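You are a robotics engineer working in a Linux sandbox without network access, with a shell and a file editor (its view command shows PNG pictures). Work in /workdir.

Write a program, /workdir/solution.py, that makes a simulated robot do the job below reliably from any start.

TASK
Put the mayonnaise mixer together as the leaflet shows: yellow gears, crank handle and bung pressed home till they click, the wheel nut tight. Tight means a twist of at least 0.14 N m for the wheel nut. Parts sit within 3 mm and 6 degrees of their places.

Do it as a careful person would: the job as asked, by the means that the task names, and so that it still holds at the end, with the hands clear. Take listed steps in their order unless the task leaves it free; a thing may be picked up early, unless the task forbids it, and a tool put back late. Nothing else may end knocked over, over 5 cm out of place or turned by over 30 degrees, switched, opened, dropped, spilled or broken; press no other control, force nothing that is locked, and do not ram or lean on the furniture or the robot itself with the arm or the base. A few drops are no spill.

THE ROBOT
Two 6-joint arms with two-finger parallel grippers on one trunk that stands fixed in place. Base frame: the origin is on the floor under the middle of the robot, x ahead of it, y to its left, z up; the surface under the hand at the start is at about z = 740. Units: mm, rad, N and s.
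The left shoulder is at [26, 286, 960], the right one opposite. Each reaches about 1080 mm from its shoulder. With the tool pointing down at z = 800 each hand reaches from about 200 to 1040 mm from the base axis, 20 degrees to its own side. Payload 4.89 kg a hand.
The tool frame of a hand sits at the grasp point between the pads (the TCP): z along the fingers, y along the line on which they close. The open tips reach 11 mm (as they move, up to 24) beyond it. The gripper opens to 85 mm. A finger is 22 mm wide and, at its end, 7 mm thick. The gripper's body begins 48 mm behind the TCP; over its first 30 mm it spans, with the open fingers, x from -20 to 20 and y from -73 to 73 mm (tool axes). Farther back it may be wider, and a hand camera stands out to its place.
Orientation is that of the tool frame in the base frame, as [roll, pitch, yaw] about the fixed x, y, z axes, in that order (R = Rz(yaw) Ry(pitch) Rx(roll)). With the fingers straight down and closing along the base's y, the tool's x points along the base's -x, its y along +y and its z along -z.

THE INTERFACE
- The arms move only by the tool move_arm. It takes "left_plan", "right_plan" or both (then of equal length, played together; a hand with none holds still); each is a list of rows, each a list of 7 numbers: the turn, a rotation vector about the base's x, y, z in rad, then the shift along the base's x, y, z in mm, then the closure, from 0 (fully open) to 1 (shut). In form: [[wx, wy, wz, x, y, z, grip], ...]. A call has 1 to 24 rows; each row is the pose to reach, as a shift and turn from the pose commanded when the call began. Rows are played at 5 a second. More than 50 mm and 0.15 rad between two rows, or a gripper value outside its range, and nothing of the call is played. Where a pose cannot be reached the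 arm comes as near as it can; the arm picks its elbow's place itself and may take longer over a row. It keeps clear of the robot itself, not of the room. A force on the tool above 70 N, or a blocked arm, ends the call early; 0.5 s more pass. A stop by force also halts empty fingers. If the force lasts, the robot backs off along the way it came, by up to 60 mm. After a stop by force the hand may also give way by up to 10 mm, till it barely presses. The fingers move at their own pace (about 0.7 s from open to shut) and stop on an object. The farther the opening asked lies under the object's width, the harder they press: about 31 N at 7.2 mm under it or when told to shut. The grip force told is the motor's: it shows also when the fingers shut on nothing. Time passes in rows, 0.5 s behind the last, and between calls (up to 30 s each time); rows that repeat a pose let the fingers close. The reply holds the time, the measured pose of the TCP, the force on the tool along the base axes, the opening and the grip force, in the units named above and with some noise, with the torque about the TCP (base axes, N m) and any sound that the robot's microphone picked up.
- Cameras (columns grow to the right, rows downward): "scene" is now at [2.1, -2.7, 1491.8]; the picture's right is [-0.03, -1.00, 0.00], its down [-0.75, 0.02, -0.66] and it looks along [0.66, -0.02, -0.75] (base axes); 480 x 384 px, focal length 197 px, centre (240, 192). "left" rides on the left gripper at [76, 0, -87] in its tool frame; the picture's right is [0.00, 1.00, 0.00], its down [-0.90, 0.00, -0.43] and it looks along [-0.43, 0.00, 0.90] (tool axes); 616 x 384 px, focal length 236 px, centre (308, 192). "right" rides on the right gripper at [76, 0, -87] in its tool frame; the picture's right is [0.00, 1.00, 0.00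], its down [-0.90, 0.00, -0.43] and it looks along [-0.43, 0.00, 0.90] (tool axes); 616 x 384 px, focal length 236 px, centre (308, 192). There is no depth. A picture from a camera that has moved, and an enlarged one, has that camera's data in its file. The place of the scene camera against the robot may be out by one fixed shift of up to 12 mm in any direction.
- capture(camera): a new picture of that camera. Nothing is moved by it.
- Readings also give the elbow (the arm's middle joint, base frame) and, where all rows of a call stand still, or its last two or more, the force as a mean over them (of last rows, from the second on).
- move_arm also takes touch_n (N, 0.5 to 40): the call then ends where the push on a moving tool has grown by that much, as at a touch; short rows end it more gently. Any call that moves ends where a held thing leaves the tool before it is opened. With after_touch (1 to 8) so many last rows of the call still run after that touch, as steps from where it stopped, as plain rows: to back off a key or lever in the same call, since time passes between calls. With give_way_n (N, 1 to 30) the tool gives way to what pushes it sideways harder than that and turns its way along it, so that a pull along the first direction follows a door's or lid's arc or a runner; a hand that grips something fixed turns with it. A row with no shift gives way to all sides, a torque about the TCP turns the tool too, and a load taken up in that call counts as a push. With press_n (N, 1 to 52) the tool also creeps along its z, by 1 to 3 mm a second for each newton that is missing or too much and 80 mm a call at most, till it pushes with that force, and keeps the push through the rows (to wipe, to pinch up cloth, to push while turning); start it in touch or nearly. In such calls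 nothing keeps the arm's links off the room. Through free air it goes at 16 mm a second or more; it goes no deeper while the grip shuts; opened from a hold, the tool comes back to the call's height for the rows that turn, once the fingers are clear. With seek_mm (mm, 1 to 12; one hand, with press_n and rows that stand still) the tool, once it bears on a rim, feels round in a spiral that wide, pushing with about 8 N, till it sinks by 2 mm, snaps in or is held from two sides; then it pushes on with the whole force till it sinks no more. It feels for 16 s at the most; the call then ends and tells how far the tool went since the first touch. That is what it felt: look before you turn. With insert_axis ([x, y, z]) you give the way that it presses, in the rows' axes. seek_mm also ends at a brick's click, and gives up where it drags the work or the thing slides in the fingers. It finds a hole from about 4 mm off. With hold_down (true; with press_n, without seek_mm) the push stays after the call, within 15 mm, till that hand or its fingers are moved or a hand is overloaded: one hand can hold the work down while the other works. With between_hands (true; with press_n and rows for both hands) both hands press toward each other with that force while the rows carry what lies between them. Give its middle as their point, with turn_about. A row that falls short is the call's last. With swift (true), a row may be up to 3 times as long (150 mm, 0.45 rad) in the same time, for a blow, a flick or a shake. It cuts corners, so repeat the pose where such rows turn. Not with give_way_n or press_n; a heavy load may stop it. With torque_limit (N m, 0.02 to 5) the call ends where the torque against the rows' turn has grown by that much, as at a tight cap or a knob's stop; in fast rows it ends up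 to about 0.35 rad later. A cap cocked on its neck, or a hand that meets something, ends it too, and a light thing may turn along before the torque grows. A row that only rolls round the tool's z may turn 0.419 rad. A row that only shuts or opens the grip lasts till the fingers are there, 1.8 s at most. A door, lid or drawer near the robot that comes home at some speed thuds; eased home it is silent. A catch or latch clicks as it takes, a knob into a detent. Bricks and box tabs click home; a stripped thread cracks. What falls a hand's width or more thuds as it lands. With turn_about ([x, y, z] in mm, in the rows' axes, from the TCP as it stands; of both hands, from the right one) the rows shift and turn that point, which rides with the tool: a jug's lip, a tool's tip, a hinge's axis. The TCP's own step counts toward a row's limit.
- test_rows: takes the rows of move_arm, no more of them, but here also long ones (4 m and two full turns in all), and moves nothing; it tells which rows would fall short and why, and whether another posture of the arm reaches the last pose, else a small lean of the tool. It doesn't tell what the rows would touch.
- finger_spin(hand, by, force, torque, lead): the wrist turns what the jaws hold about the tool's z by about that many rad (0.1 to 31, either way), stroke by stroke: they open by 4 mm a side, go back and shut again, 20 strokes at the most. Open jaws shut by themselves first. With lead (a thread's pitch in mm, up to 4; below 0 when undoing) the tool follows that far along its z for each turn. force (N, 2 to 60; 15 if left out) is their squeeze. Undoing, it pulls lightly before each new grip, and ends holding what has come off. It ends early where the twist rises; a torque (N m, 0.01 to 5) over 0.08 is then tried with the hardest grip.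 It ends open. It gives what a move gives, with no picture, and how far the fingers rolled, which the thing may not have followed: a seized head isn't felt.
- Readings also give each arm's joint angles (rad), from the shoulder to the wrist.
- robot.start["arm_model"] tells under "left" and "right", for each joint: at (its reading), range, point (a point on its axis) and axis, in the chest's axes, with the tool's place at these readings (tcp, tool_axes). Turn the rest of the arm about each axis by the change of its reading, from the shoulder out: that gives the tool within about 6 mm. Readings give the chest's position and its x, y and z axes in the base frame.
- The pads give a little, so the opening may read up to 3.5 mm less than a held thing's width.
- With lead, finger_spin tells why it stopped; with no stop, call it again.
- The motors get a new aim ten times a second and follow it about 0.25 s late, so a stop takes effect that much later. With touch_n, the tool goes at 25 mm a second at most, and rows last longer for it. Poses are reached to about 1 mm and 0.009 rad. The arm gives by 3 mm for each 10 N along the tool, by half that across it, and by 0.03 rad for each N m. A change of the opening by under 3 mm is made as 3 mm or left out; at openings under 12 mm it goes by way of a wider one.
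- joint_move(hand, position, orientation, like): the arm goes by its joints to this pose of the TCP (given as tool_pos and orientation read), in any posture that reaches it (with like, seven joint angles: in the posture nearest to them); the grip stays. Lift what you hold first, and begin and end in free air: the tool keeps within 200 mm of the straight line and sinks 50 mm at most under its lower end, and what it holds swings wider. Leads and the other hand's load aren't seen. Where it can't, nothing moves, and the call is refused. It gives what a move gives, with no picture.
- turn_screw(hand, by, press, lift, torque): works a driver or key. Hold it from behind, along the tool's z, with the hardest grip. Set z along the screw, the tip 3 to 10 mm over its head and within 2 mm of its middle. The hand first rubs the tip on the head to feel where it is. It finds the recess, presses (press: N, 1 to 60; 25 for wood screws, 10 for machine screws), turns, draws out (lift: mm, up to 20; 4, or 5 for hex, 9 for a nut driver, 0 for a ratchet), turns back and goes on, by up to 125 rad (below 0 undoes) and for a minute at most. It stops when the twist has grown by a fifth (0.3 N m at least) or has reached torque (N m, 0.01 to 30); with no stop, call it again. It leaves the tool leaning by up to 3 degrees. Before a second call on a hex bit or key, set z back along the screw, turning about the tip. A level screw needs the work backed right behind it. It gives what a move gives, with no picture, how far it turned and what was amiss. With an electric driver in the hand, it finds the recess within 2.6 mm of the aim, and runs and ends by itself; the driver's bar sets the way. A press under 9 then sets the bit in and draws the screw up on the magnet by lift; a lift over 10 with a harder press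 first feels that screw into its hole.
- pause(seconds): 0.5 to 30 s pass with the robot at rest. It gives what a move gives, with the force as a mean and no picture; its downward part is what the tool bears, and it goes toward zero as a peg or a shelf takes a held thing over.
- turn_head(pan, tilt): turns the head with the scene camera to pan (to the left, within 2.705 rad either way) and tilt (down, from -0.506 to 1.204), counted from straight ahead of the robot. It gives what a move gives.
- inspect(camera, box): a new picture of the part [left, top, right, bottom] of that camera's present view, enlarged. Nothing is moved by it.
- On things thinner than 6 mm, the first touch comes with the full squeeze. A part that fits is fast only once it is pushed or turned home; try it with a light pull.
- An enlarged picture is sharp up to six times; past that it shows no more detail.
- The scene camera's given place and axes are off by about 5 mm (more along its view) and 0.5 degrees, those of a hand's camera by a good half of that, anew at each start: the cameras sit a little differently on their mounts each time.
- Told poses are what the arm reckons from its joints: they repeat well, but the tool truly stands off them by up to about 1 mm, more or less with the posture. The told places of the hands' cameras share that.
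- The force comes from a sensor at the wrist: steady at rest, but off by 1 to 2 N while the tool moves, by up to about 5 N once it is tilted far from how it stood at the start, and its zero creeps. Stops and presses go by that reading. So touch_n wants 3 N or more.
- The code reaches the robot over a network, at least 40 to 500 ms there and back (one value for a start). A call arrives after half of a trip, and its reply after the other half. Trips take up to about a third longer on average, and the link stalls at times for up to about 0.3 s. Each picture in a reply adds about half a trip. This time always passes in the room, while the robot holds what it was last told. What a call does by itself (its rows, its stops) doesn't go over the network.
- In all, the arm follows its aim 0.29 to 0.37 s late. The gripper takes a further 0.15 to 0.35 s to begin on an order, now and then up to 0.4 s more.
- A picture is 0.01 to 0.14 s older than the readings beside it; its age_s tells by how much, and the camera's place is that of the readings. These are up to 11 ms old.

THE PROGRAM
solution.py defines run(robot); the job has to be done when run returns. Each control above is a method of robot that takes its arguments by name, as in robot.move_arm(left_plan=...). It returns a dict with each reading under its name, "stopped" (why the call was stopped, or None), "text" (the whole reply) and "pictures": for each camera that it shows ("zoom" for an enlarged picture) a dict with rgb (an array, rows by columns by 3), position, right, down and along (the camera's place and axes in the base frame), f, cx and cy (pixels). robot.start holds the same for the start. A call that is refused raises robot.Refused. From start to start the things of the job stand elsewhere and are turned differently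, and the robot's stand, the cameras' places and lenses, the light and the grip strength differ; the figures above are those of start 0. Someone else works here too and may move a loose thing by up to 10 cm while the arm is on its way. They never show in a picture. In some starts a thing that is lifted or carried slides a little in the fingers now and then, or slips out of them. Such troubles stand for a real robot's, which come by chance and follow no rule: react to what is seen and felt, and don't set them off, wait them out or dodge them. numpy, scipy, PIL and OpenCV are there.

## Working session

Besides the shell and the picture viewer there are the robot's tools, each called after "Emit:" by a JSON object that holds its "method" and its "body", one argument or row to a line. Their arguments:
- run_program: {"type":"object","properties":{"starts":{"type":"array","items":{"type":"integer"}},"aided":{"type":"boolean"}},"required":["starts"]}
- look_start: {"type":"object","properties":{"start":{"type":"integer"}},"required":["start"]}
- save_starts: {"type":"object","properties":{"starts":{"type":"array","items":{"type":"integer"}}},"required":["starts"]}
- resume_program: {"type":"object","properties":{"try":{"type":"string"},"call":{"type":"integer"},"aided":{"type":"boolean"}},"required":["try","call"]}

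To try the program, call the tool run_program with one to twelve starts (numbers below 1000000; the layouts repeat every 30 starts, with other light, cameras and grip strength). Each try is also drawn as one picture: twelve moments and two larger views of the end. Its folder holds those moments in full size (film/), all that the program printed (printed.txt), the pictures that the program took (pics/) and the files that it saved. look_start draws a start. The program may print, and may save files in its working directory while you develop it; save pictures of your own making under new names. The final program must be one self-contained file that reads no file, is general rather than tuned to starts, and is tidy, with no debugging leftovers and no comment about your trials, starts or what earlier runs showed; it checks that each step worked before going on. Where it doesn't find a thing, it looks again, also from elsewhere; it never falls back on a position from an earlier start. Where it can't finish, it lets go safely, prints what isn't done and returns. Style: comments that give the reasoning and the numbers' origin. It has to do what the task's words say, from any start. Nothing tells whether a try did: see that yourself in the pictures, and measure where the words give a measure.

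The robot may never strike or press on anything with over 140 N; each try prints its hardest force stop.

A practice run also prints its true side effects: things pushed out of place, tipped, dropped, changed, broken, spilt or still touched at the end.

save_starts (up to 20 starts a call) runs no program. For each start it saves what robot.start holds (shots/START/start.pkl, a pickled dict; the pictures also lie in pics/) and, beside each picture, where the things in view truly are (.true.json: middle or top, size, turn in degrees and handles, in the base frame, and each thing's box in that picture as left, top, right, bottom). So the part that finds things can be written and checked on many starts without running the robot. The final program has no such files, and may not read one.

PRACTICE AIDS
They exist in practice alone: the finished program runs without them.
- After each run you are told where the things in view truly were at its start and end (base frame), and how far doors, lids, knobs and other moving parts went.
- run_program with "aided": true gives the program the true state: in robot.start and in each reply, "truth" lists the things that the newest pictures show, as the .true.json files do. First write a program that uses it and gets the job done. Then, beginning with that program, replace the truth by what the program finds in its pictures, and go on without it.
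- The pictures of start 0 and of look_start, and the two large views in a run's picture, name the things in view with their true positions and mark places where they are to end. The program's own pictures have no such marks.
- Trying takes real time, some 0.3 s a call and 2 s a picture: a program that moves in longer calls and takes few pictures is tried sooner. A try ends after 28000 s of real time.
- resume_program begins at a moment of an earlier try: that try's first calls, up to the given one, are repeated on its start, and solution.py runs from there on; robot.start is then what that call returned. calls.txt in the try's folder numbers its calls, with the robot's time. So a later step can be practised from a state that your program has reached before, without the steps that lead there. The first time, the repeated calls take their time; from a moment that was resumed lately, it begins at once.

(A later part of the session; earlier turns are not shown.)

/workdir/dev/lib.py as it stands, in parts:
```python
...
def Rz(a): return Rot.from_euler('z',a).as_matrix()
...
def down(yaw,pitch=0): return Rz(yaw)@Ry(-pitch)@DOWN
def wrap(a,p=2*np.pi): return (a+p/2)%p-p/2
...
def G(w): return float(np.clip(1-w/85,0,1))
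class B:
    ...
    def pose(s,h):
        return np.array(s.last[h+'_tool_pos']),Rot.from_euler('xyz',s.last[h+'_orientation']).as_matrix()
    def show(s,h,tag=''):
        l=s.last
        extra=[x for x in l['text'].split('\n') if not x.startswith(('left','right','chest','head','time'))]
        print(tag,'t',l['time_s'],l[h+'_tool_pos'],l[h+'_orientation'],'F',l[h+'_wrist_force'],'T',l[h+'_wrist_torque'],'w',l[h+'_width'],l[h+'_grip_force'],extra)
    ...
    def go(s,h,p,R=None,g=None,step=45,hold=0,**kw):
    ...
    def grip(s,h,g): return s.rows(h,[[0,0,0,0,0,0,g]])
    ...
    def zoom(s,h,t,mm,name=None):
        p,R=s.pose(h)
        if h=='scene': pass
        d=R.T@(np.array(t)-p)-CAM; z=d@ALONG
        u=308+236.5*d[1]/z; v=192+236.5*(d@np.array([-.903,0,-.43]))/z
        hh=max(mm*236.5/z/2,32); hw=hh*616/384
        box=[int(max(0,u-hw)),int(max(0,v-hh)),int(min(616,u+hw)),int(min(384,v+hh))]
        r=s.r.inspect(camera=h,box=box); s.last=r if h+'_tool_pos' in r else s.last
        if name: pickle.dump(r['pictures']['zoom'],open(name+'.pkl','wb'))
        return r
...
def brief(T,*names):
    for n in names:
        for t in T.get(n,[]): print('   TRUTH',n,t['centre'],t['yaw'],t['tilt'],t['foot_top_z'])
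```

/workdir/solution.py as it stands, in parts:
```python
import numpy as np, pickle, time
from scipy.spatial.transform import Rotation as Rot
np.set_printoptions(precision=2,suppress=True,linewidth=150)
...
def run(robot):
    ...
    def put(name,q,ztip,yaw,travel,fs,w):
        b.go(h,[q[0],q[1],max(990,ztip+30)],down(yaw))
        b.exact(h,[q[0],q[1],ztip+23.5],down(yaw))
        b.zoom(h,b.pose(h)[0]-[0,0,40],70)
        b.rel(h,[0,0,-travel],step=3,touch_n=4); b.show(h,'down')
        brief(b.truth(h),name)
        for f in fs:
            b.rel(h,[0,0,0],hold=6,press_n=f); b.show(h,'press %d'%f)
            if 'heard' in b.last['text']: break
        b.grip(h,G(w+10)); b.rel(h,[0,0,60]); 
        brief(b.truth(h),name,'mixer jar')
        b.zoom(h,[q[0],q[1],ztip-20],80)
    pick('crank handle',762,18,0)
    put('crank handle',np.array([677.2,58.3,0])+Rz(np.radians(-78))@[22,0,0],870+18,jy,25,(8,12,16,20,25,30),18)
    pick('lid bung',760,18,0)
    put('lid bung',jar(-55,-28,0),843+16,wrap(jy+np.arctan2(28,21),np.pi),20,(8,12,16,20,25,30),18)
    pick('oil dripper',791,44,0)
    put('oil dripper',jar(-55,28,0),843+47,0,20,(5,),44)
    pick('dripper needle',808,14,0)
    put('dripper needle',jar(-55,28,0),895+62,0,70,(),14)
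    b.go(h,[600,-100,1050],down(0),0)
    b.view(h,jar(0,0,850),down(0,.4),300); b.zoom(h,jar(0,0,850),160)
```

View /workdir/tmp/m.png

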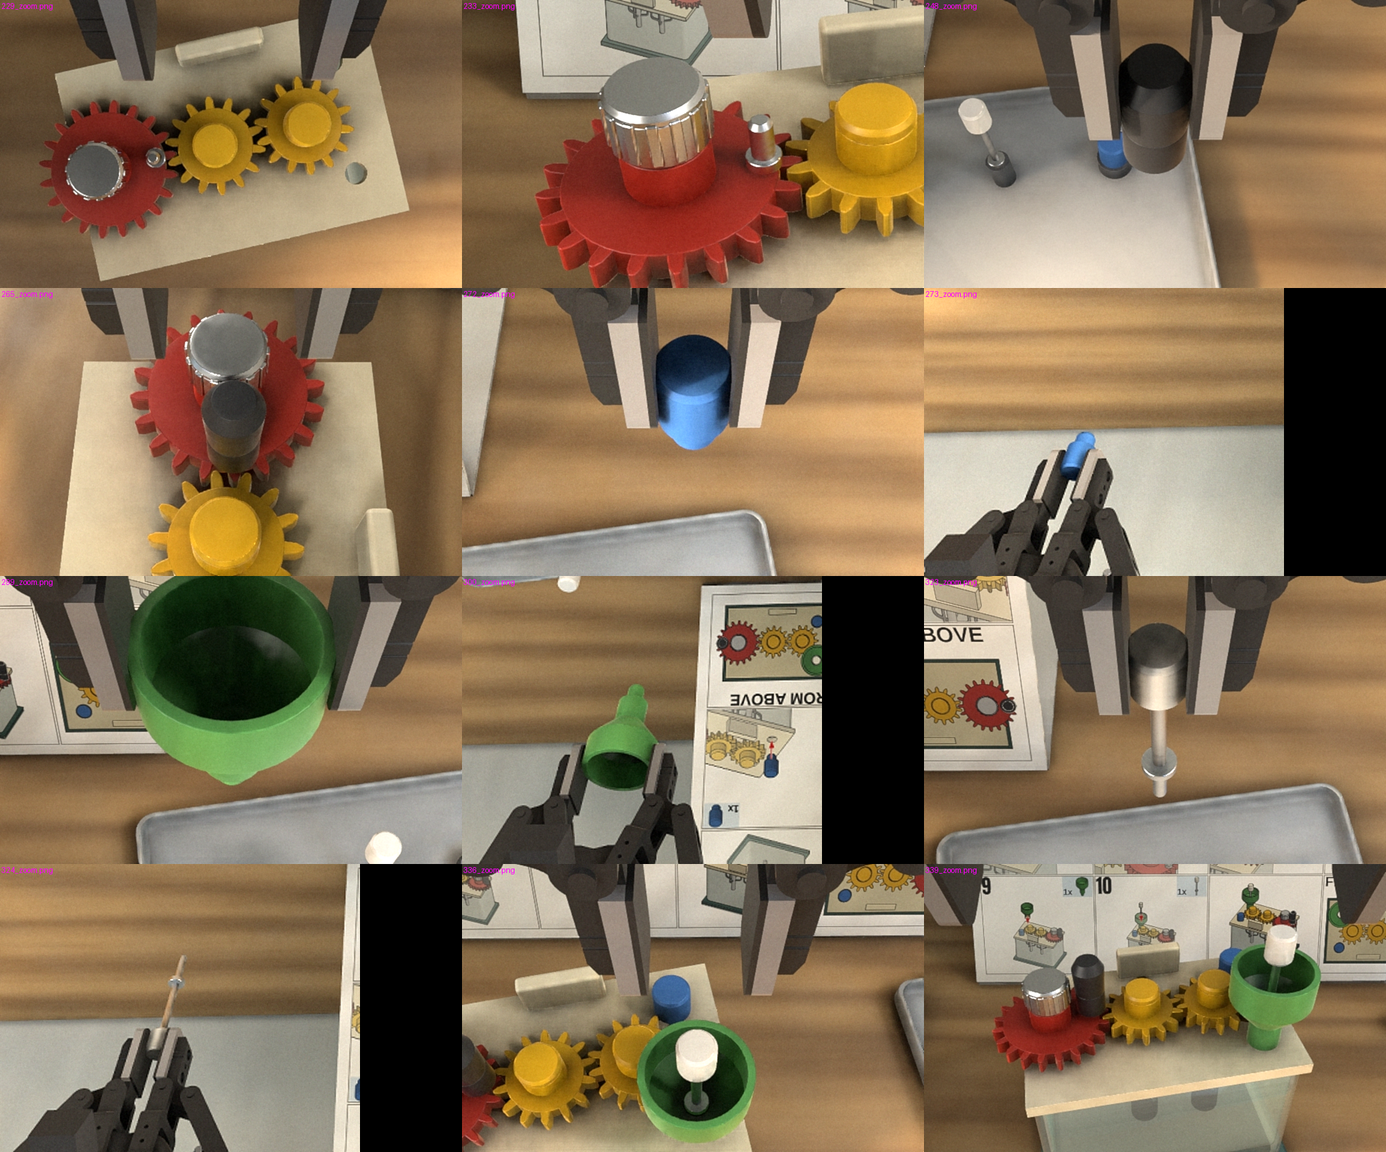

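```bash
cd /workdir; df -h . | tail -1
cat dev/lib.py > solution.py; cat >> solution.py <<'E'
def run(robot):
    b=B(robot); META=[]
    try: job(robot,b,META)
    finally: pickle.dump(META,open('meta.pkl','wb'))
def job(robot,b,META):
    K={}
    def note(r,h,tag):
        p=r['pictures'].get('zoom') or r['pictures'][h]
        META.append(dict(tag=tag,hand=h,pic={k:v for k,v in p.items() if k!='rgb'},pose=b.pose(h),width=b.last[h+'_width'],truth=r['truth']))
        T={}
        for t in r['truth']: T.setdefault(t['name'],[]).append(t)
        return T
    def cap(h,tag): return note(robot.capture(camera=h),h,tag)
    def zoom(h,t,mm,tag): return note(b.zoom(h,t,mm),h,tag)
    def near(T,name,p):
        if name not in T: return None
        return min(T[name],key=lambda t:np.linalg.norm(np.array(t['centre'])-p))
    b.go('left',[600,340,1120],down(0),0); T=cap('left','survey')
    b.go('right',[600,-300,1120],down(0),0); T.update(cap('right','survey'))
    b.go('left',[560,40,1090],down(0),0); T.update({k:v for k,v in cap('left','surveyjar').items() if k=='mixer jar'})
    J=[T['mixer jar'][0]]
    def jar(x,y,z): return np.array([*J[0]['centre'][:2],0])+Rz(np.radians(J[0]['yaw']))@[x,y,z]
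    def jy(): return np.radians(J[0]['yaw'])
    def upd(T,tag):
        if 'mixer jar' in T:
            n=T['mixer jar'][0]
            if np.linalg.norm(np.subtract(n['centre'],J[0]['centre']))>2: print('JAR MOVED',tag,J[0]['centre'],J[0]['yaw'],n['centre'],n['yaw'])
            J[0]=n
    def calib(h,c):
        for yaw,dz in((1.57,110),(-1.57,110),(-1.57,200),(0,150),(1.57,200)):
            b.go(h,np.array(c)+[0,0,dz]+down(yaw)@[-25,0,0],down(yaw),0,hold=1); zoom(h,c,150,'calib')
    def pick(h,t,dz,w,yawf,off=(0,0)):
        name=t['name']
        for k in range(4):
            yaw=yawf(t)
            c=np.array(t['centre'],float); p=c+Rz(np.radians(t['yaw']))@[*off,0]; p[2]=t['foot_top_z'][0]+dz+23.5
            b.go(h,[p[0],p[1],max(900,p[2]+90)],down(yaw),G(w+24),hold=1)
            n=near(zoom(h,c,170 if name in('mixer lid','mixer beater') else 110,'hover '+name),name,c) or near(cap(h,'wide '+name),name,c)
            if np.linalg.norm(n['centre']-c)>2: print('MOVED hover',name,c,n['centre'],n['yaw'],n['tilt']); t=n; continue
            b.go(h,p+[0,0,30],down(yaw)); b.go(h,p,down(yaw),step=5,touch_n=8,hold=1)
            n=near(zoom(h,p-[0,0,35],110 if name in('mixer lid','mixer beater') else 70,'pre '+name),name,c) or near(cap(h,'wide '+name),name,c)
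            if np.linalg.norm(n['centre']-c)>2: print('MOVED pre',name,c,n['centre'],n['yaw'],n['tilt']); t=n; b.rel(h,[0,0,90]); continue
            b.grip(h,1); rel0=held(h,name,'gripped')
            b.rel(h,[0,0,30],step=10); b.go(h,[p[0],p[1],p[2]+125 if name!='mixer beater' else 976],down(yaw))
            rel=held(h,name,'lifted')
            if b.last[h+'_width']>2:
                if np.linalg.norm(rel-rel0)>2: print('SLID lifted',name,rel0,rel)
                return rel0,yaw
            t=near(cap(h,'lost '+name),name,c); print('LOST on lift',name,t)
            if t is None or t['tilt']>5: return None,yaw
        return None,yaw
    def held(h,name,tag):
        p,R=b.pose(h)
        n=near(zoom(h,p-[0,0,40],120 if name in('mixer lid','mixer beater') else 70,tag+' '+name),name,p)
        if n is None: return np.zeros(4)
        return np.array([*(R.T@(n['centre']-p)),n['tilt']])
    def put(h,name,xy,dz,ztop,zend,yaw,f,w,rel0):
        if rel0 is None: return
        z=ztop+dz+23.5
        for k in range(3):
            q=jar(*xy,0); q0=q.copy()
            s=down(yaw)@([-40,0,0] if name!='mixer lid' else [0,0,0])
            if name=='mixer lid': s=Rz(jy())@[0,110,0]
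            b.go(h,[q[0]+s[0],q[1]+s[1],max(z+45,976 if name=='mixer beater' else 940)],down(yaw),hold=1)
            upd(zoom(h,jar(0,0,840 if name!='mixer beater' else 790),150,'target '+name),name)
            if np.linalg.norm(jar(*xy,0)-q0)<2: break
        q=jar(*xy,0)
        b.go(h,[q[0],q[1],b.pose(h)[0][2]],down(yaw))
        b.go(h,[q[0],q[1],z+5],down(yaw),hold=1)
        rel=held(h,name,'over')
        if b.last[h+'_width']<2:
            print('LOST on carry',name,[t for t in robot.capture(camera='scene')['truth'] if t['name']==name]); META.append(dict(tag='scene')); b.rel(h,[0,0,80]); return
        if np.linalg.norm(rel-rel0)>2: print('SLID over',name,rel0,rel)
        b.rel(h,[0,0,-(ztop-zend+9)],step=4,touch_n=4)
        if f: b.rel(h,[0,0,0],hold=8,press_n=f)
        b.show(h,'put '+name)
        b.grip(h,G(w+12)); b.rel(h,[0,0,70],hold=1)
        T=zoom(h,jar(*xy,zend+20),120,'done '+name); upd(T,name); n=near(T,name,jar(*xy,zend))
        if n: print('  result',name,n['foot_top_z'][0]-zend,n['tilt'])
        b.rel(h,[0,0,30])
    h='left'; L=T['mixer lid'][0]
    calib(h,[*L['centre'][:2],780])
    for k,sx in enumerate((-34,8)):
        r,y=pick(h,T['mixer beater'][k],68,8,lambda t:0)
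        put(h,'mixer beater',(sx,0),68,776,756,wrap(jy(),np.pi/2),0,8,r)
    def lidyaw(t):
        ly=np.radians(t['yaw']); d=wrap(jy()-ly); y0=wrap(ly,np.pi)
        K['d']=d
        return y0-np.sign(y0)*np.pi if abs(y0+d)>2 else y0
    r,y=pick(h,L,16,8,lidyaw,(-2,-44))
    put(h,'mixer lid',(-2,-44),16,860,826,y+K['d'],0,8,r)
    b.go(h,[560,380,1050],down(0),0); h='right'
    calib(h,jar(0,0,860))
    for k,sx in enumerate((-34,8)):
        r,y=pick(h,T['small gear'][k],10,20,lambda t:0)
        put(h,'small gear',(sx,0),10,859,843,0,24,20,r)
    def wy(t):
        ly=np.radians(t['yaw']); d=wrap(jy()-ly); y0=wrap(ly,np.pi); K['d']=d
        return y0-np.sign(y0)*np.pi if abs(y0+d)>2 else y0
    r,y=pick(h,T['crank wheel'][0],10,21,wy); put(h,'crank wheel',(59,0),10,873,842,y+K['d'],0,21,r)
    r,y=pick(h,T['wheel nut'][0],7,23,lambda t:0); put(h,'wheel nut',(59,0),7,873,870,0,0,23,r)
    r,y=pick(h,T['crank handle'][0],18,18,lambda t:0); put(h,'crank handle',(81,0),18,867,854,wrap(jy(),np.pi),18,18,r)
    r,y=pick(h,T['lid bung'][0],16,18,lambda t:0); put(h,'lid bung',(-55,-28),16,840,830,wrap(jy()+.93,np.pi),18,18,r)
    r,y=pick(h,T['oil dripper'][0],47,44,lambda t:0); put(h,'oil dripper',(-55,28),47,840,828,0,0,44,r)
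    r,y=pick(h,T['dripper needle'][0],62,14,lambda t:0); put(h,'dripper needle',(-55,28),62,890,836,0,0,14,r)
E
cp solution.py dev/collect.py
```

```text
/dev/vda        252G  1.5G   80G   2% /
```

Emit:
{"method": "run_program", "body": {
  "starts": [1,2,3,4,5,6],
  "aided": true
}}

```text
start 1: the program ran to its end; ended at 326 s after 251 calls; force stops 0; side effects: none; picture: runs/009_start1/film.png
truly, at the start (base frame, mm): mixer jar middle [722.0, -90.0, 786.0], turned 30.0 degrees; mixer beater middle [658.0, 387.0, 795.0], turned -99.0 degrees; mixer beater middle [642.0, 288.0, 795.0], turned -99.0 degrees; mixer lid middle [806.0, 303.0, 768.0], turned -99.0 degrees; crank wheel middle [690.0, -283.0, 755.0], turned -86.0 degrees; oil dripper middle [799.0, -265.0, 775.0], turned -86.0 degrees; dripper needle middle [804.0, -335.0, 784.0], turned -86.0 degrees; small gear middle [585.0, -290.0, 755.0], turned -86.0 degrees; small gear middle [592.0, -390.0, 755.0], turned -86.0 degrees; wheel nut middle [695.0, -362.0, 751.0], turned -86.0 degrees; crank handle middle [700.0, -422.0, 760.0], turned -86.0 degrees; lid bung middle [809.0, -405.0, 758.0], turned -86.0 degrees; gear tray middle [699.0, -342.0, 753.0], turned -86.0 degrees; whisk tray middle [747.0, 312.0, 751.0], turned -99.0 degrees
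truly, at the end (base frame, mm): mixer jar middle [722.0, -90.0, 786.0], turned 30.0 degrees; mixer beater middle [693.0, -107.0, 807.0], turned -70.0 degrees; mixer beater middle [729.0, -86.0, 808.0], turned -68.0 degrees; mixer lid middle [722.0, -90.0, 850.0], turned 30.0 degrees; crank wheel middle [773.0, -61.0, 853.0], turned 30.0 degrees; oil dripper middle [660.0, -93.0, 859.0], turned -86.0 degrees; dripper needle middle [661.0, -93.0, 874.0], turned -86.0 degrees; small gear middle [694.0, -107.0, 854.0], turned -87.0 degrees; small gear middle [730.0, -86.0, 860.0], turned -84.0 degrees; wheel nut middle [773.0, -61.0, 877.0], turned -86.0 degrees; crank handle middle [793.0, -49.0, 871.0], turned -54.0 degrees; lid bung middle [689.0, -142.0, 844.0], turned -2.0 degrees; whisk tray middle [747.0, 312.0, 751.0], turned -99.0 degrees; gear tray middle [699.0, -342.0, 753.0], turned -86.0 degrees; mixer leaflet middle [993.0, -75.0, 873.0], turned -90.0 degrees
s was asked; the commanded pose now lies on the row's line, as far along as the tool got
put crank wheel t 194.7 [773.6, -59.6, 876.4] [-3.139, 0.002, -2.613] F [0.3, -0.1, 1.4] T [0.03, 0.02, 0.01] w 22.0 37.9 ["stopped in row 10 (right hand): the force on the tool changed by as much as was asked; the commanded pose now lies on the row's line, as far along as the tool got"]
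  result crank wheel 0.0 0
STOP stopped in row 3 (right hand): the force on the tool changed by as much as was asked; the commanded pose now lies on the row's line, as far along as the tool got
put wheel nut t 217.3 [773.5, -60.6, 900.5] [-3.14, 0.0, 3.14] F [0.7, -0.4, 1.6] T [0.08, 0.07, 0.02] w 23.2 37.5 ["stopped in row 3 (right hand): the force on the tool changed by as much as was asked; the commanded pose now lies on the row's line, as far along as the tool got"]
  result wheel nut 0.0 0
STOP stopped in row 4 (right hand): the force on the tool changed by as much as was asked; the commanded pose now lies on the row's line, as far along as the tool got
put crank handle t 245.1 [792.3, -49.1, 904.4] [-3.138, 0.012, -2.618] F [0.1, -0.3, 17.9] T [0.16, -0.01, 0.02] w 17.2 38.3 []
  result crank handle 1.0 0
STOP stopped in row 5 (right hand): the force on the tool changed by as much as was asked; the commanded pose now lies on the row's line, as far along as the tool got
put lid bung t 273.1 [689.0, -141.5, 867.9] [3.141, -0.005, -1.686] F [-3.8, -2.2, 17.6] T [0.07, 0.18, 0.01] w 18.0 38.0 ['heard: snap']
  result lid bung 0.0 0
STOP stopped in row 6 (right hand): the force on the tool changed by as much as was asked; the commanded pose now lies on the row's line, as far along as the tool got
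put oil dripper t 297.1 [660.2, -94.0, 898.5] [3.138, -0.007, -3.142] F [0.8, -0.1, 1.5] T [0.03, 0.07, 0.02] w 44.0 38.3 ["stopped in row 6 (right hand): the force on the tool changed by as much as was asked; the commanded pose now lies on the row's line, as far along as the tool got"]
  result oil dripper 0.0 0
STOP stopped in row 16 (right hand): the force on the tool changed by as much as was asked; the commanded pose now lies on the row's line, as far along as the tool got
put dripper needle t 321.8 [660.4, -93.2, 920.7] [3.14, -0.003, 3.141] F [0.1, 0.0, 1.7] T [-0.01, 0.06, 0.01] w 14.0 38.0 ["stopped in row 16 (right hand): the force on the tool changed by as much as was asked; the commanded pose now lies on the row's line, as far along as the tool got"]
  result dripper needle 0.0 0

start 2: the program ran to its end; ended at 301 s after 251 calls; force stops 0; side effects: none; picture: runs/009_start2/film.png
truly, at the start (base frame, mm): mixer jar middle [721.0, -14.0, 786.0], turned -26.0 degrees; mixer beater middle [554.0, 378.0, 795.0], turned -91.0 degrees; mixer beater middle [552.0, 278.0, 795.0], turned -91.0 degrees; mixer lid middle [713.0, 314.0, 768.0], turned -91.0 degrees; crank wheel middle [636.0, -223.0, 755.0], turned -90.0 degrees; oil dripper middle [746.0, -213.0, 775.0], turned -90.0 degrees; dripper needle middle [746.0, -283.0, 784.0], turned -90.0 degrees; small gear middle [531.0, -224.0, 755.0], turned -90.0 degrees; small gear middle [531.0, -324.0, 755.0], turned -90.0 degrees; wheel nut middle [636.0, -303.0, 751.0], turned -90.0 degrees; crank handle middle [637.0, -363.0, 760.0], turned -90.0 degrees; lid bung middle [747.0, -353.0, 758.0], turned -90.0 degrees; whisk tray middle [653.0, 316.0, 751.0], turned -91.0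 degrees; gear tray middle [641.0, -283.0, 753.0], turned -90.0 degrees; mixer leaflet middle [948.0, -8.0, 873.0], turned -89.0 degrees
truly, at the end (base frame, mm): mixer jar middle [721.0, -14.0, 786.0], turned -26.0 degrees; mixer beater middle [690.0, 1.0, 807.0], turned -118.0 degrees; mixer beater middle [728.0, -18.0, 807.0], turned -118.0 degrees; mixer lid middle [721.0, -14.0, 850.0], turned -26.0 degrees; crank wheel middle [774.0, -39.0, 853.0], turned -25.0 degrees; oil dripper middle [684.0, 36.0, 859.0], turned -90.0 degrees; dripper needle middle [684.0, 36.0, 874.0], turned -90.0 degrees; small gear middle [691.0, 1.0, 854.0], turned -89.0 degrees; small gear middle [729.0, -18.0, 859.0], turned -91.0 degrees; wheel nut middle [774.0, -39.0, 877.0], turned -90.0 degrees; crank handle middle [794.0, -49.0, 870.0], turned -116.0 degrees; lid bung middle [659.0, -15.0, 844.0], turned -62.0 degrees; mixer leaflet middle [948.0, -8.0, 873.0], turned -89.0 degrees; whisk tray middle [653.0, 316.0, 751.0], turned -91.0 degrees; gear tray middle [641.0, -283.0, 753.0], turned -90.0 degrees
sked; the commanded pose now lies on the row's line, as far along as the tool got
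put crank wheel t 183.0 [774.5, -40.0, 876.1] [3.136, -0.009, 2.689] F [0.1, 0.4, 0.5] T [-0.05, 0.1, 0.02] w 21.8 33.2 ["stopped in row 10 (right hand): the force on the tool changed by as much as was asked; the commanded pose now lies on the row's line, as far along as the tool got"]
  result crank wheel 0.0 0
STOP stopped in row 3 (right hand): the force on the tool changed by as much as was asked; the commanded pose now lies on the row's line, as far along as the tool got
put wheel nut t 204.0 [774.6, -40.0, 900.3] [-3.141, 0.0, 3.14] F [1.6, 0.6, 0.4] T [-0.12, 0.18, 0.01] w 23.0 33.2 ["stopped in row 3 (right hand): the force on the tool changed by as much as was asked; the commanded pose now lies on the row's line, as far along as the tool got"]
  result wheel nut 0.0 0
STOP stopped in row 6 (right hand): the force on the tool changed by as much as was asked; the commanded pose now lies on the row's line, as far along as the tool got
put crank handle t 227.4 [795.5, -49.7, 894.1] [3.142, 0.011, 2.691] F [1.0, -1.9, 19.0] T [-0.21, 0.12, 0.02] w 17.2 32.9 ['heard: snap']
  result crank handle 0.0 0
STOP stopped in row 5 (right hand): the force on the tool changed by as much as was asked; the commanded pose now lies on the row's line, as far along as the tool got
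put lid bung t 251.7 [659.6, -15.0, 868.7] [-3.14, 0.004, -2.662] F [-4.9, -2.9, 19.2] T [-0.17, 0.26, 0.01] w 17.9 32.8 ['heard: snap']
  result lid bung 0.0 0
STOP stopped in row 6 (right hand): the force on the tool changed by as much as was asked; the commanded pose now lies on the row's line, as far along as the tool got
put oil dripper t 274.3 [683.6, 35.7, 897.8] [-3.141, -0.001, 3.142] F [0.4, 0.0, 0.7] T [0.01, 0.07, 0.03] w 44.1 32.8 ["stopped in row 6 (right hand): the force on the tool changed by as much as was asked; the commanded pose now lies on the row's line, as far along as the tool got"]
  result oil dripper 0.0 0
STOP stopped in row 16 (right hand): the force on the tool changed by as much as was asked; the commanded pose now lies on the row's line, as far along as the tool got
put dripper needle t 297.5 [683.4, 35.3, 921.0] [-3.142, -0.005, 3.141] F [0.4, 0.5, 0.6] T [-0.1, 0.07, 0.01] w 14.0 32.6 ["stopped in row 16 (right hand): the force on the tool changed by as much as was asked; the commanded pose now lies on the row's line, as far along as the tool got"]
  result dripper needle 0.0 0

start 3: the program ran to its end; ended at 388 s after 251 calls; force stops 0; side effects: none; picture: runs/009_start3/film.png
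truly, at the start (base frame, mm): mixer jar middle [633.0, -14.0, 786.0], turned 121.0 degrees; mixer beater middle [602.0, 386.0, 795.0], turned -91.0 degrees; mixer beater middle [600.0, 286.0, 795.0], turned -91.0 degrees; mixer lid middle [761.0, 323.0, 768.0], turned -91.0 degrees; crank wheel middle [646.0, -273.0, 755.0], turned -92.0 degrees; oil dripper middle [757.0, -267.0, 775.0], turned -92.0 degrees; dripper needle middle [755.0, -337.0, 784.0], turned -92.0 degrees; small gear middle [542.0, -270.0, 755.0], turned -92.0 degrees; small gear middle [538.0, -370.0, 755.0], turned -92.0 degrees; wheel nut middle [644.0, -353.0, 751.0], turned -92.0 degrees; crank handle middle [642.0, -413.0, 760.0], turned -92.0 degrees; lid bung middle [752.0, -407.0, 758.0], turned -92.0 degrees; gear tray middle [650.0, -333.0, 753.0], turned -92.0 degrees; whisk tray middle [701.0, 324.0, 751.0], turned -91.0 degrees; mixer leaflet middle [935.0, -38.0, 873.0], turned -91.0 degrees
truly, at the end (base frame, mm): mixer jar middle [633.0, -14.0, 786.0], turned 121.0 degrees; mixer beater middle [650.0, -43.0, 807.0], turned -66.0 degrees; mixer beater middle [629.0, -7.0, 807.0], turned -61.0 degrees; mixer lid middle [633.0, -14.0, 850.0], turned 121.0 degrees; crank wheel middle [603.0, 36.0, 853.0], turned 119.0 degrees; oil dripper middle [637.0, -76.0, 859.0], turned -103.0 degrees; dripper needle middle [637.0, -76.0, 874.0], turned -100.0 degrees; small gear middle [650.0, -43.0, 854.0], turned -92.0 degrees; small gear middle [629.0, -7.0, 854.0], turned -92.0 degrees; wheel nut middle [603.0, 36.0, 877.0], turned -92.0 degrees; crank handle middle [592.0, 56.0, 870.0], turned -151.0 degrees; lid bung middle [685.0, -47.0, 844.0], turned -98.0 degrees; whisk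 tray middle [701.0, 324.0, 751.0], turned -91.0 degrees; mixer leaflet middle [935.0, -38.0, 873.0], turned -91.0 degrees; gear tray middle [650.0, -334.0, 753.0], turned -92.0 degrees
s asked; the commanded pose now lies on the row's line, as far along as the tool got
put crank wheel t 232.4 [602.4, 36.5, 875.5] [3.14, -0.003, 2.105] F [1.6, -1.3, 0.7] T [0.18, 0.19, 0.01] w 22.0 30.8 ["stopped in row 10 (right hand): the force on the tool changed by as much as was asked; the commanded pose now lies on the row's line, as far along as the tool got"]
  result crank wheel 0.0 0
STOP stopped in row 3 (right hand): the force on the tool changed by as much as was asked; the commanded pose now lies on the row's line, as far along as the tool got
put wheel nut t 260.3 [602.0, 36.3, 900.3] [-3.14, 0.0, 3.141] F [1.3, -0.2, 0.4] T [0.03, 0.13, -0.01] w 23.2 30.7 ["stopped in row 3 (right hand): the force on the tool changed by as much as was asked; the commanded pose now lies on the row's line, as far along as the tool got"]
  result wheel nut 0.0 0
STOP stopped in row 5 (right hand): the force on the tool changed by as much as was asked; the commanded pose now lies on the row's line, as far along as the tool got
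put crank handle t 292.4 [591.3, 56.2, 893.4] [3.138, -0.007, 2.119] F [-2.4, 0.8, 18.9] T [-0.02, 0.13, 0.0] w 17.1 31.2 ['heard: snap']
  result crank handle 0.0 0
STOP stopped in row 4 (right hand): the force on the tool changed by as much as was asked; the commanded pose now lies on the row's line, as far along as the tool got
put lid bung t 324.7 [684.5, -46.7, 867.7] [-3.136, 0.005, 3.037] F [-2.7, -3.1, 18.5] T [0.09, 0.24, 0.01] w 18.0 30.6 ['heard: snap']
  result lid bung 0.0 0
STOP stopped in row 6 (right hand): the force on the tool changed by as much as was asked; the commanded pose now lies on the row's line, as far along as the tool got
put oil dripper t 353.1 [637.3, -75.7, 897.9] [3.136, 0.003, 3.141] F [1.0, -0.8, 0.6] T [0.1, 0.13, 0.0] w 42.9 27.5 ["stopped in row 6 (right hand): the force on the tool changed by as much as was asked; the commanded pose now lies on the row's line, as far along as the tool got"]
  result oil dripper 0.0 0
STOP stopped in row 16 (right hand): the force on the tool changed by as much as was asked; the commanded pose now lies on the row's line, as far along as the tool got
put dripper needle t 382.5 [637.4, -75.5, 921.4] [-3.135, 0.002, 3.141] F [0.2, -0.2, 0.9] T [0.01, 0.06, -0.02] w 13.6 30.3 ["stopped in row 16 (right hand): the force on the tool changed by as much as was asked; the commanded pose now lies on the row's line, as far along as the tool got"]
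  result dripper needle 0.0 0

start 4: the program ran to its end; ended at 341 s after 251 calls; force stops 0; side effects: none; picture: runs/009_start4/film.png
truly, at the start (base frame, mm): mixer jar middle [628.0, 29.0, 786.0], turned 1.0 degrees; mixer beater middle [527.0, 311.0, 795.0], turned -77.0 degrees; mixer beater middle [550.0, 213.0, 795.0], turned -77.0 degrees; mixer lid middle [697.0, 289.0, 768.0], turned -77.0 degrees; crank wheel middle [641.0, -295.0, 755.0], turned -91.0 degrees; oil dripper middle [752.0, -286.0, 775.0], turned -91.0 degrees; dripper needle middle [751.0, -356.0, 784.0], turned -91.0 degrees; small gear middle [536.0, -293.0, 755.0], turned -91.0 degrees; small gear middle [535.0, -393.0, 755.0], turned -91.0 degrees; wheel nut middle [640.0, -375.0, 751.0], turned -91.0 degrees; crank handle middle [639.0, -435.0, 760.0], turned -91.0 degrees; lid bung middle [750.0, -426.0, 758.0], turned -91.0 degrees; whisk tray middle [638.0, 275.0, 751.0], turned -77.0 degrees; gear tray middle [646.0, -355.0, 753.0], turned -91.0 degrees
truly, at the end (base frame, mm): mixer jar middle [628.0, 29.0, 786.0], turned 1.0 degrees; mixer beater middle [594.0, 28.0, 807.0], turned -80.0 degrees; mixer beater middle [636.0, 29.0, 807.0], turned -76.0 degrees; mixer lid middle [628.0, 29.0, 850.0], turned 1.0 degrees; crank wheel middle [687.0, 30.0, 853.0], turned 1.0 degrees; oil dripper middle [572.0, 55.0, 859.0], turned -91.0 degrees; dripper needle middle [571.0, 55.0, 874.0], turned -91.0 degrees; small gear middle [594.0, 28.0, 854.0], turned -95.0 degrees; small gear middle [636.0, 29.0, 854.0], turned -91.0 degrees; wheel nut middle [687.0, 30.0, 877.0], turned -91.0 degrees; crank handle middle [710.0, 31.0, 870.0], turned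 -89.0 degrees; lid bung middle [573.0, 0.0, 844.0], turned -36.0 degrees; whisk tray middle [638.0, 275.0, 751.0], turned -77.0 degrees; mixer leaflet middle [937.0, -47.0, 873.0], turned -90.0 degrees
 was asked; the commanded pose now lies on the row's line, as far along as the tool got
put crank wheel t 201.7 [687.2, 30.7, 875.7] [3.138, 0.0, -3.124] F [0.4, -0.4, 0.9] T [0.09, 0.01, 0.02] w 22.1 44.3 ["stopped in row 10 (right hand): the force on the tool changed by as much as was asked; the commanded pose now lies on the row's line, as far along as the tool got"]
  result crank wheel 0.0 0
STOP stopped in row 3 (right hand): the force on the tool changed by as much as was asked; the commanded pose now lies on the row's line, as far along as the tool got
put wheel nut t 226.8 [687.3, 30.5, 900.3] [3.14, -0.003, 3.14] F [-0.2, 0.5, 0.4] T [-0.16, 0.0, -0.02] w 23.2 43.6 ["stopped in row 3 (right hand): the force on the tool changed by as much as was asked; the commanded pose now lies on the row's line, as far along as the tool got"]
  result wheel nut 0.0 0
STOP stopped in row 6 (right hand): the force on the tool changed by as much as was asked; the commanded pose now lies on the row's line, as far along as the tool got
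put crank handle t 254.9 [709.9, 31.0, 894.2] [3.133, 0.0, -3.121] F [-0.2, -2.0, 16.8] T [0.05, 0.04, 0.04] w 17.1 43.5 ['heard: snap']
  result crank handle 0.0 0
STOP stopped in row 5 (right hand): the force on the tool changed by as much as was asked; the commanded pose now lies on the row's line, as far along as the tool got
put lid bung t 283.9 [573.5, 0.1, 868.2] [3.14, -0.005, -2.187] F [-3.7, -2.3, 16.9] T [-0.02, 0.04, 0.03] w 17.9 43.6 ['heard: snap']
  result lid bung 0.0 0
STOP stopped in row 6 (right hand): the force on the tool changed by as much as was asked; the commanded pose now lies on the row's line, as far along as the tool got
put oil dripper t 309.1 [572.7, 56.3, 899.0] [3.14, 0.004, 3.142] F [0.5, 0.0, 0.5] T [0.04, -0.02, 0.02] w 44.0 43.5 ["stopped in row 6 (right hand): the force on the tool changed by as much as was asked; the commanded pose now lies on the row's line, as far along as the tool got"]
  result oil dripper 0.0 0
STOP stopped in row 16 (right hand): the force on the tool changed by as much as was asked; the commanded pose now lies on the row's line, as far along as the tool got
put dripper needle t 336.1 [572.8, 55.9, 921.1] [-3.136, -0.007, 3.141] F [-0.6, 0.3, 0.3] T [0.0, -0.08, 0.03] w 14.0 43.8 ["stopped in row 16 (right hand): the force on the tool changed by as much as was asked; the commanded pose now lies on the row's line, as far along as the tool got"]
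  result dripper needle 0.0 0

start 5: the program ran to its end; ended at 381 s after 251 calls; force stops 0; side effects: none; picture: runs/009_start5/film.png
truly, at the start (base frame, mm): mixer jar middle [719.0, 1.0, 786.0], turned -117.0 degrees; mixer beater middle [615.0, 358.0, 795.0], turned -90.0 degrees; mixer beater middle [615.0, 258.0, 795.0], turned -90.0 degrees; mixer lid middle [775.0, 299.0, 768.0], turned -90.0 degrees; crank wheel middle [710.0, -290.0, 755.0], turned -93.0 degrees; oil dripper middle [820.0, -287.0, 775.0], turned -93.0 degrees; dripper needle middle [816.0, -357.0, 784.0], turned -93.0 degrees; small gear middle [605.0, -284.0, 755.0], turned -93.0 degrees; small gear middle [599.0, -384.0, 755.0], turned -93.0 degrees; wheel nut middle [705.0, -370.0, 751.0], turned -93.0 degrees; crank handle middle [702.0, -430.0, 760.0], turned -93.0 degrees; lid bung middle [812.0, -426.0, 758.0], turned -93.0 degrees; gear tray middle [711.0, -351.0, 753.0], turned -93.0 degrees; whisk tray middle [715.0, 299.0, 751.0], turned -90.0 degrees
truly, at the end (base frame, mm): mixer jar middle [719.0, 1.0, 786.0], turned -117.0 degrees; mixer beater middle [734.0, 32.0, 807.0], turned -119.0 degrees; mixer beater middle [715.0, -6.0, 807.0], turned -115.0 degrees; mixer lid middle [719.0, 1.0, 850.0], turned -117.0 degrees; crank wheel middle [692.0, -52.0, 853.0], turned -117.0 degrees; oil dripper middle [769.0, 37.0, 859.0], turned -93.0 degrees; dripper needle middle [769.0, 37.0, 874.0], turned -94.0 degrees; small gear middle [734.0, 32.0, 854.0], turned -96.0 degrees; small gear middle [715.0, -6.0, 854.0], turned -99.0 degrees; wheel nut middle [692.0, -52.0, 877.0], turned -94.0 degrees; crank handle middle [682.0, -72.0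, 870.0], turned -31.0 degrees; lid bung middle [719.0, 63.0, 844.0], turned -164.0 degrees; mixer leaflet middle [998.0, -65.0, 873.0], turned -90.0 degrees; whisk tray middle [715.0, 299.0, 751.0], turned -90.0 degrees
the commanded pose now lies on the row's line, as far along as the tool got
put crank wheel t 227.1 [692.5, -51.8, 876.2] [-3.14, -0.004, -2.04] F [-0.4, 0.0, 1.5] T [0.02, -0.04, -0.02] w 22.0 27.0 ["stopped in row 10 (right hand): the force on the tool changed by as much as was asked; the commanded pose now lies on the row's line, as far along as the tool got"]
  result crank wheel 0.0 0
STOP stopped in row 3 (right hand): the force on the tool changed by as much as was asked; the commanded pose now lies on the row's line, as far along as the tool got
put wheel nut t 254.8 [691.9, -50.9, 900.1] [3.14, -0.005, 3.138] F [0.4, -0.5, 1.4] T [0.05, 0.08, 0.01] w 23.1 26.9 ["stopped in row 3 (right hand): the force on the tool changed by as much as was asked; the commanded pose now lies on the row's line, as far along as the tool got"]
  result wheel nut 0.0 0
STOP stopped in row 6 (right hand): the force on the tool changed by as much as was asked; the commanded pose now lies on the row's line, as far along as the tool got
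put crank handle t 285.4 [682.4, -71.3, 893.8] [-3.138, -0.002, -2.044] F [-0.5, -2.4, 18.4] T [0.06, 0.12, 0.0] w 17.2 27.1 ['heard: snap']
  result crank handle 0.0 0
STOP stopped in row 4 (right hand): the force on the tool changed by as much as was asked; the commanded pose now lies on the row's line, as far along as the tool got
put lid bung t 317.0 [718.6, 62.9, 870.0] [3.136, -0.005, 2.03] F [-4.1, -2.4, 16.8] T [-0.11, 0.09, -0.02] w 17.6 27.0 ['heard: snap']
  result lid bung 0.0 0
STOP stopped in row 6 (right hand): the force on the tool changed by as much as was asked; the commanded pose now lies on the row's line, as far along as the tool got
put oil dripper t 345.9 [768.7, 37.2, 898.4] [-3.138, 0.002, -3.14] F [0.2, 0.3, 1.3] T [-0.04, 0.0, -0.01] w 44.0 27.0 ["stopped in row 6 (right hand): the force on the tool changed by as much as was asked; the commanded pose now lies on the row's line, as far along as the tool got"]
  result oil dripper 0.0 0
STOP stopped in row 16 (right hand): the force on the tool changed by as much as was asked; the commanded pose now lies on the row's line, as far along as the tool got
put dripper needle t 375.4 [768.8, 37.4, 921.9] [-3.14, 0.002, 3.136] F [0.3, 0.5, 1.2] T [-0.05, 0.03, -0.01] w 14.1 26.8 ["stopped in row 16 (right hand): the force on the tool changed by as much as was asked; the commanded pose now lies on the row's line, as far along as the tool got"]
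  result dripper needle 0.0 0

start 6: the program ran to its end; ended at 327 s after 251 calls; force stops 0; side effects: none; picture: runs/009_start6/film.png
truly, at the start (base frame, mm): mixer jar middle [689.0, 69.0, 786.0], turned 56.0 degrees; mixer beater middle [555.0, 405.0, 795.0], turned -92.0 degrees; mixer beater middle [552.0, 305.0, 795.0], turned -92.0 degrees; mixer lid middle [713.0, 340.0, 768.0], turned -92.0 degrees; crank wheel middle [649.0, -223.0, 755.0], turned -90.0 degrees; oil dripper middle [759.0, -212.0, 775.0], turned -90.0 degrees; dripper needle middle [760.0, -282.0, 784.0], turned -90.0 degrees; small gear middle [544.0, -224.0, 755.0], turned -90.0 degrees; small gear middle [545.0, -324.0, 755.0], turned -90.0 degrees; wheel nut middle [650.0, -303.0, 751.0], turned -90.0 degrees; crank handle middle [650.0, -363.0, 760.0], turned -90.0 degrees; lid bung middle [760.0, -352.0, 758.0], turned -90.0 degrees; whisk tray middle [653.0, 342.0, 751.0], turned -92.0 degrees; gear tray middle [655.0, -283.0, 753.0], turned -90.0 degrees; mixer leaflet middle [941.0, 58.0, 873.0], turned -91.0 degrees
truly, at the end (base frame, mm): mixer jar middle [689.0, 69.0, 786.0], turned 56.0 degrees; mixer beater middle [670.0, 41.0, 807.0], turned -124.0 degrees; mixer beater middle [693.0, 76.0, 807.0], turned -125.0 degrees; mixer lid middle [689.0, 69.0, 850.0], turned 56.0 degrees; crank wheel middle [722.0, 117.0, 853.0], turned 54.0 degrees; oil dripper middle [634.0, 39.0, 859.0], turned -91.0 degrees; dripper needle middle [634.0, 39.0, 874.0], turned -90.0 degrees; small gear middle [670.0, 41.0, 854.0], turned -78.0 degrees; small gear middle [693.0, 76.0, 854.0], turned -84.0 degrees; wheel nut middle [722.0, 117.0, 877.0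], turned -90.0 degrees; crank handle middle [735.0, 136.0, 870.0], turned -34.0 degrees; lid bung middle [681.0, 7.0, 844.0], turned -161.0 degrees; whisk tray middle [653.0, 342.0, 751.0], turned -92.0 degrees; mixer leaflet middle [941.0, 58.0, 873.0], turned -91.0 degrees; gear tray middle [655.0, -283.0, 753.0], turned -90.0 degrees
; the commanded pose now lies on the row's line, as far along as the tool got
put crank wheel t 193.8 [721.7, 118.1, 876.2] [-3.14, -0.002, -2.159] F [-0.1, 0.3, 0.4] T [-0.01, -0.04, 0.02] w 22.1 37.1 ["stopped in row 10 (right hand): the force on the tool changed by as much as was asked; the commanded pose now lies on the row's line, as far along as the tool got"]
  result crank wheel 0.0 0
STOP stopped in row 3 (right hand): the force on the tool changed by as much as was asked; the commanded pose now lies on the row's line, as far along as the tool got
put wheel nut t 217.4 [722.3, 118.1, 901.0] [3.142, -0.003, -3.137] F [0.0, -0.3, 0.3] T [0.12, 0.0, 0.03] w 23.2 36.5 ["stopped in row 3 (right hand): the force on the tool changed by as much as was asked; the commanded pose now lies on the row's line, as far along as the tool got"]
  result wheel nut 0.0 0
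STOP stopped in row 6 (right hand): the force on the tool changed by as much as was asked; the commanded pose now lies on the row's line, as far along as the tool got
put crank handle t 246.0 [735.3, 136.7, 894.2] [-3.137, 0.011, -2.162] F [0.9, 1.7, 17.4] T [-0.02, 0.0, 0.01] w 17.2 36.9 ['heard: snap']
  result crank handle 0.0 0
STOP stopped in row 5 (right hand): the force on the tool changed by as much as was asked; the commanded pose now lies on the row's line, as far along as the tool got
put lid bung t 273.5 [681.6, 8.1, 868.6] [3.138, 0.002, 1.901] F [-2.1, -1.4, 19.1] T [-0.08, 0.1, 0.01] w 17.9 37.0 ['heard: snap']
  result lid bung 0.0 0
STOP stopped in row 6 (right hand): the force on the tool changed by as much as was asked; the commanded pose now lies on the row's line, as far along as the tool got
put oil dripper t 297.8 [634.2, 39.7, 897.5] [-3.136, 0.0, -3.138] F [0.0, 0.8, 0.6] T [-0.09, -0.03, 0.02] w 43.9 37.0 ["stopped in row 6 (right hand): the force on the tool changed by as much as was asked; the commanded pose now lies on the row's line, as far along as the tool got"]
  result oil dripper 0.0 0
STOP stopped in row 16 (right hand): the force on the tool changed by as much as was asked; the commanded pose now lies on the row's line, as far along as the tool got
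put dripper needle t 323.2 [635.0, 39.3, 921.9] [3.136, -0.003, 3.138] F [-0.3, 0.2, 0.9] T [-0.03, -0.01, 0.0] w 14.0 37.1 ["stopped in row 16 (right hand): the force on the tool changed by as much as was asked; the commanded pose now lies on the row's line, as far along as the tool got"]
  result dripper needle 0.0 0
```

```bash
cd /workdir; for d in runs/*_start[1-6]; do echo $d; grep -E "MOVED|SLID|LOST|result|Error|STOP" $d/printed.txt | grep -v "changed by as much" | cut -c1-220; done
```

```text
runs/009_start1
  result mixer beater 0.0 0
  result mixer beater 0.0 0
  result mixer lid 0.0 0
  result small gear 0.0 0
  result small gear 3.0 6
  result crank wheel 0.0 0
  result wheel nut 0.0 0
  result crank handle 1.0 0
  result lid bung 0.0 0
  result oil dripper 0.0 0
  result dripper needle 0.0 0
runs/009_start2
  result mixer beater 0.0 0
  result mixer beater 0.0 0
  result mixer lid 0.0 0
  result small gear 0.0 0
  result small gear 3.0 6
  result crank wheel 0.0 0
  result wheel nut 0.0 0
  result crank handle 0.0 0
  result lid bung 0.0 0
  result oil dripper 0.0 0
  result dripper needle 0.0 0
runs/009_start3
  result mixer beater 0.0 0
  result mixer beater 0.0 0
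  result mixer lid 0.0 0
  result small gear 0.0 0
  result small gear 0.0 0
  result crank wheel 0.0 0
  result wheel nut 0.0 0
  result crank handle 0.0 0
  result lid bung 0.0 0
  result oil dripper 0.0 0
  result dripper needle 0.0 0
runs/009_start4
  result mixer beater 0.0 0
  result mixer beater 0.0 0
  result mixer lid 0.0 0
  result small gear 0.0 0
  result small gear 0.0 0
  result crank wheel 0.0 0
  result wheel nut 0.0 0
  result crank handle 0.0 0
  result lid bung 0.0 0
  result oil dripper 0.0 0
  result dripper needle 0.0 0
runs/009_start5
  result mixer beater 0.0 0
  result mixer beater 0.0 0
  result mixer lid 0.0 0
  result small gear 0.0 0
  result small gear -1.0 1
  result crank wheel 0.0 0
  result wheel nut 0.0 0
  result crank handle 0.0 0
  result lid bung 0.0 0
  result oil dripper 0.0 0
  result dripper needle 0.0 0
runs/009_start6
  result mixer beater 0.0 0
  result mixer beater 0.0 0
SLID over mixer lid [-1.67 44.66 16.18  0.  ] [-3.44 43.77 22.6   3.  ]
  result mixer lid 0.0 0
  result small gear 0.0 0
  result small gear 0.0 0
  result crank wheel 0.0 0
  result wheel nut 0.0 0
  result crank handle 0.0 0
  result lid bung 0.0 0
  result oil dripper 0.0 0
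  result dripper needle 0.0 0
```

```bash
cd /workdir
python3 - <<'E'
s=open('/workdir/dev/collect.py').read()
s=s.replace("import numpy as np, pickle, time\n","import numpy as np, pickle, time, builtins\ndef print(*a):\n    with open('log.txt','a') as f: builtins.print(*a,file=f)\n")
open('/workdir/dev/collect.py','w').write(s); open('/workdir/solution.py','w').write(s)
E
```

```text
(no output)
```

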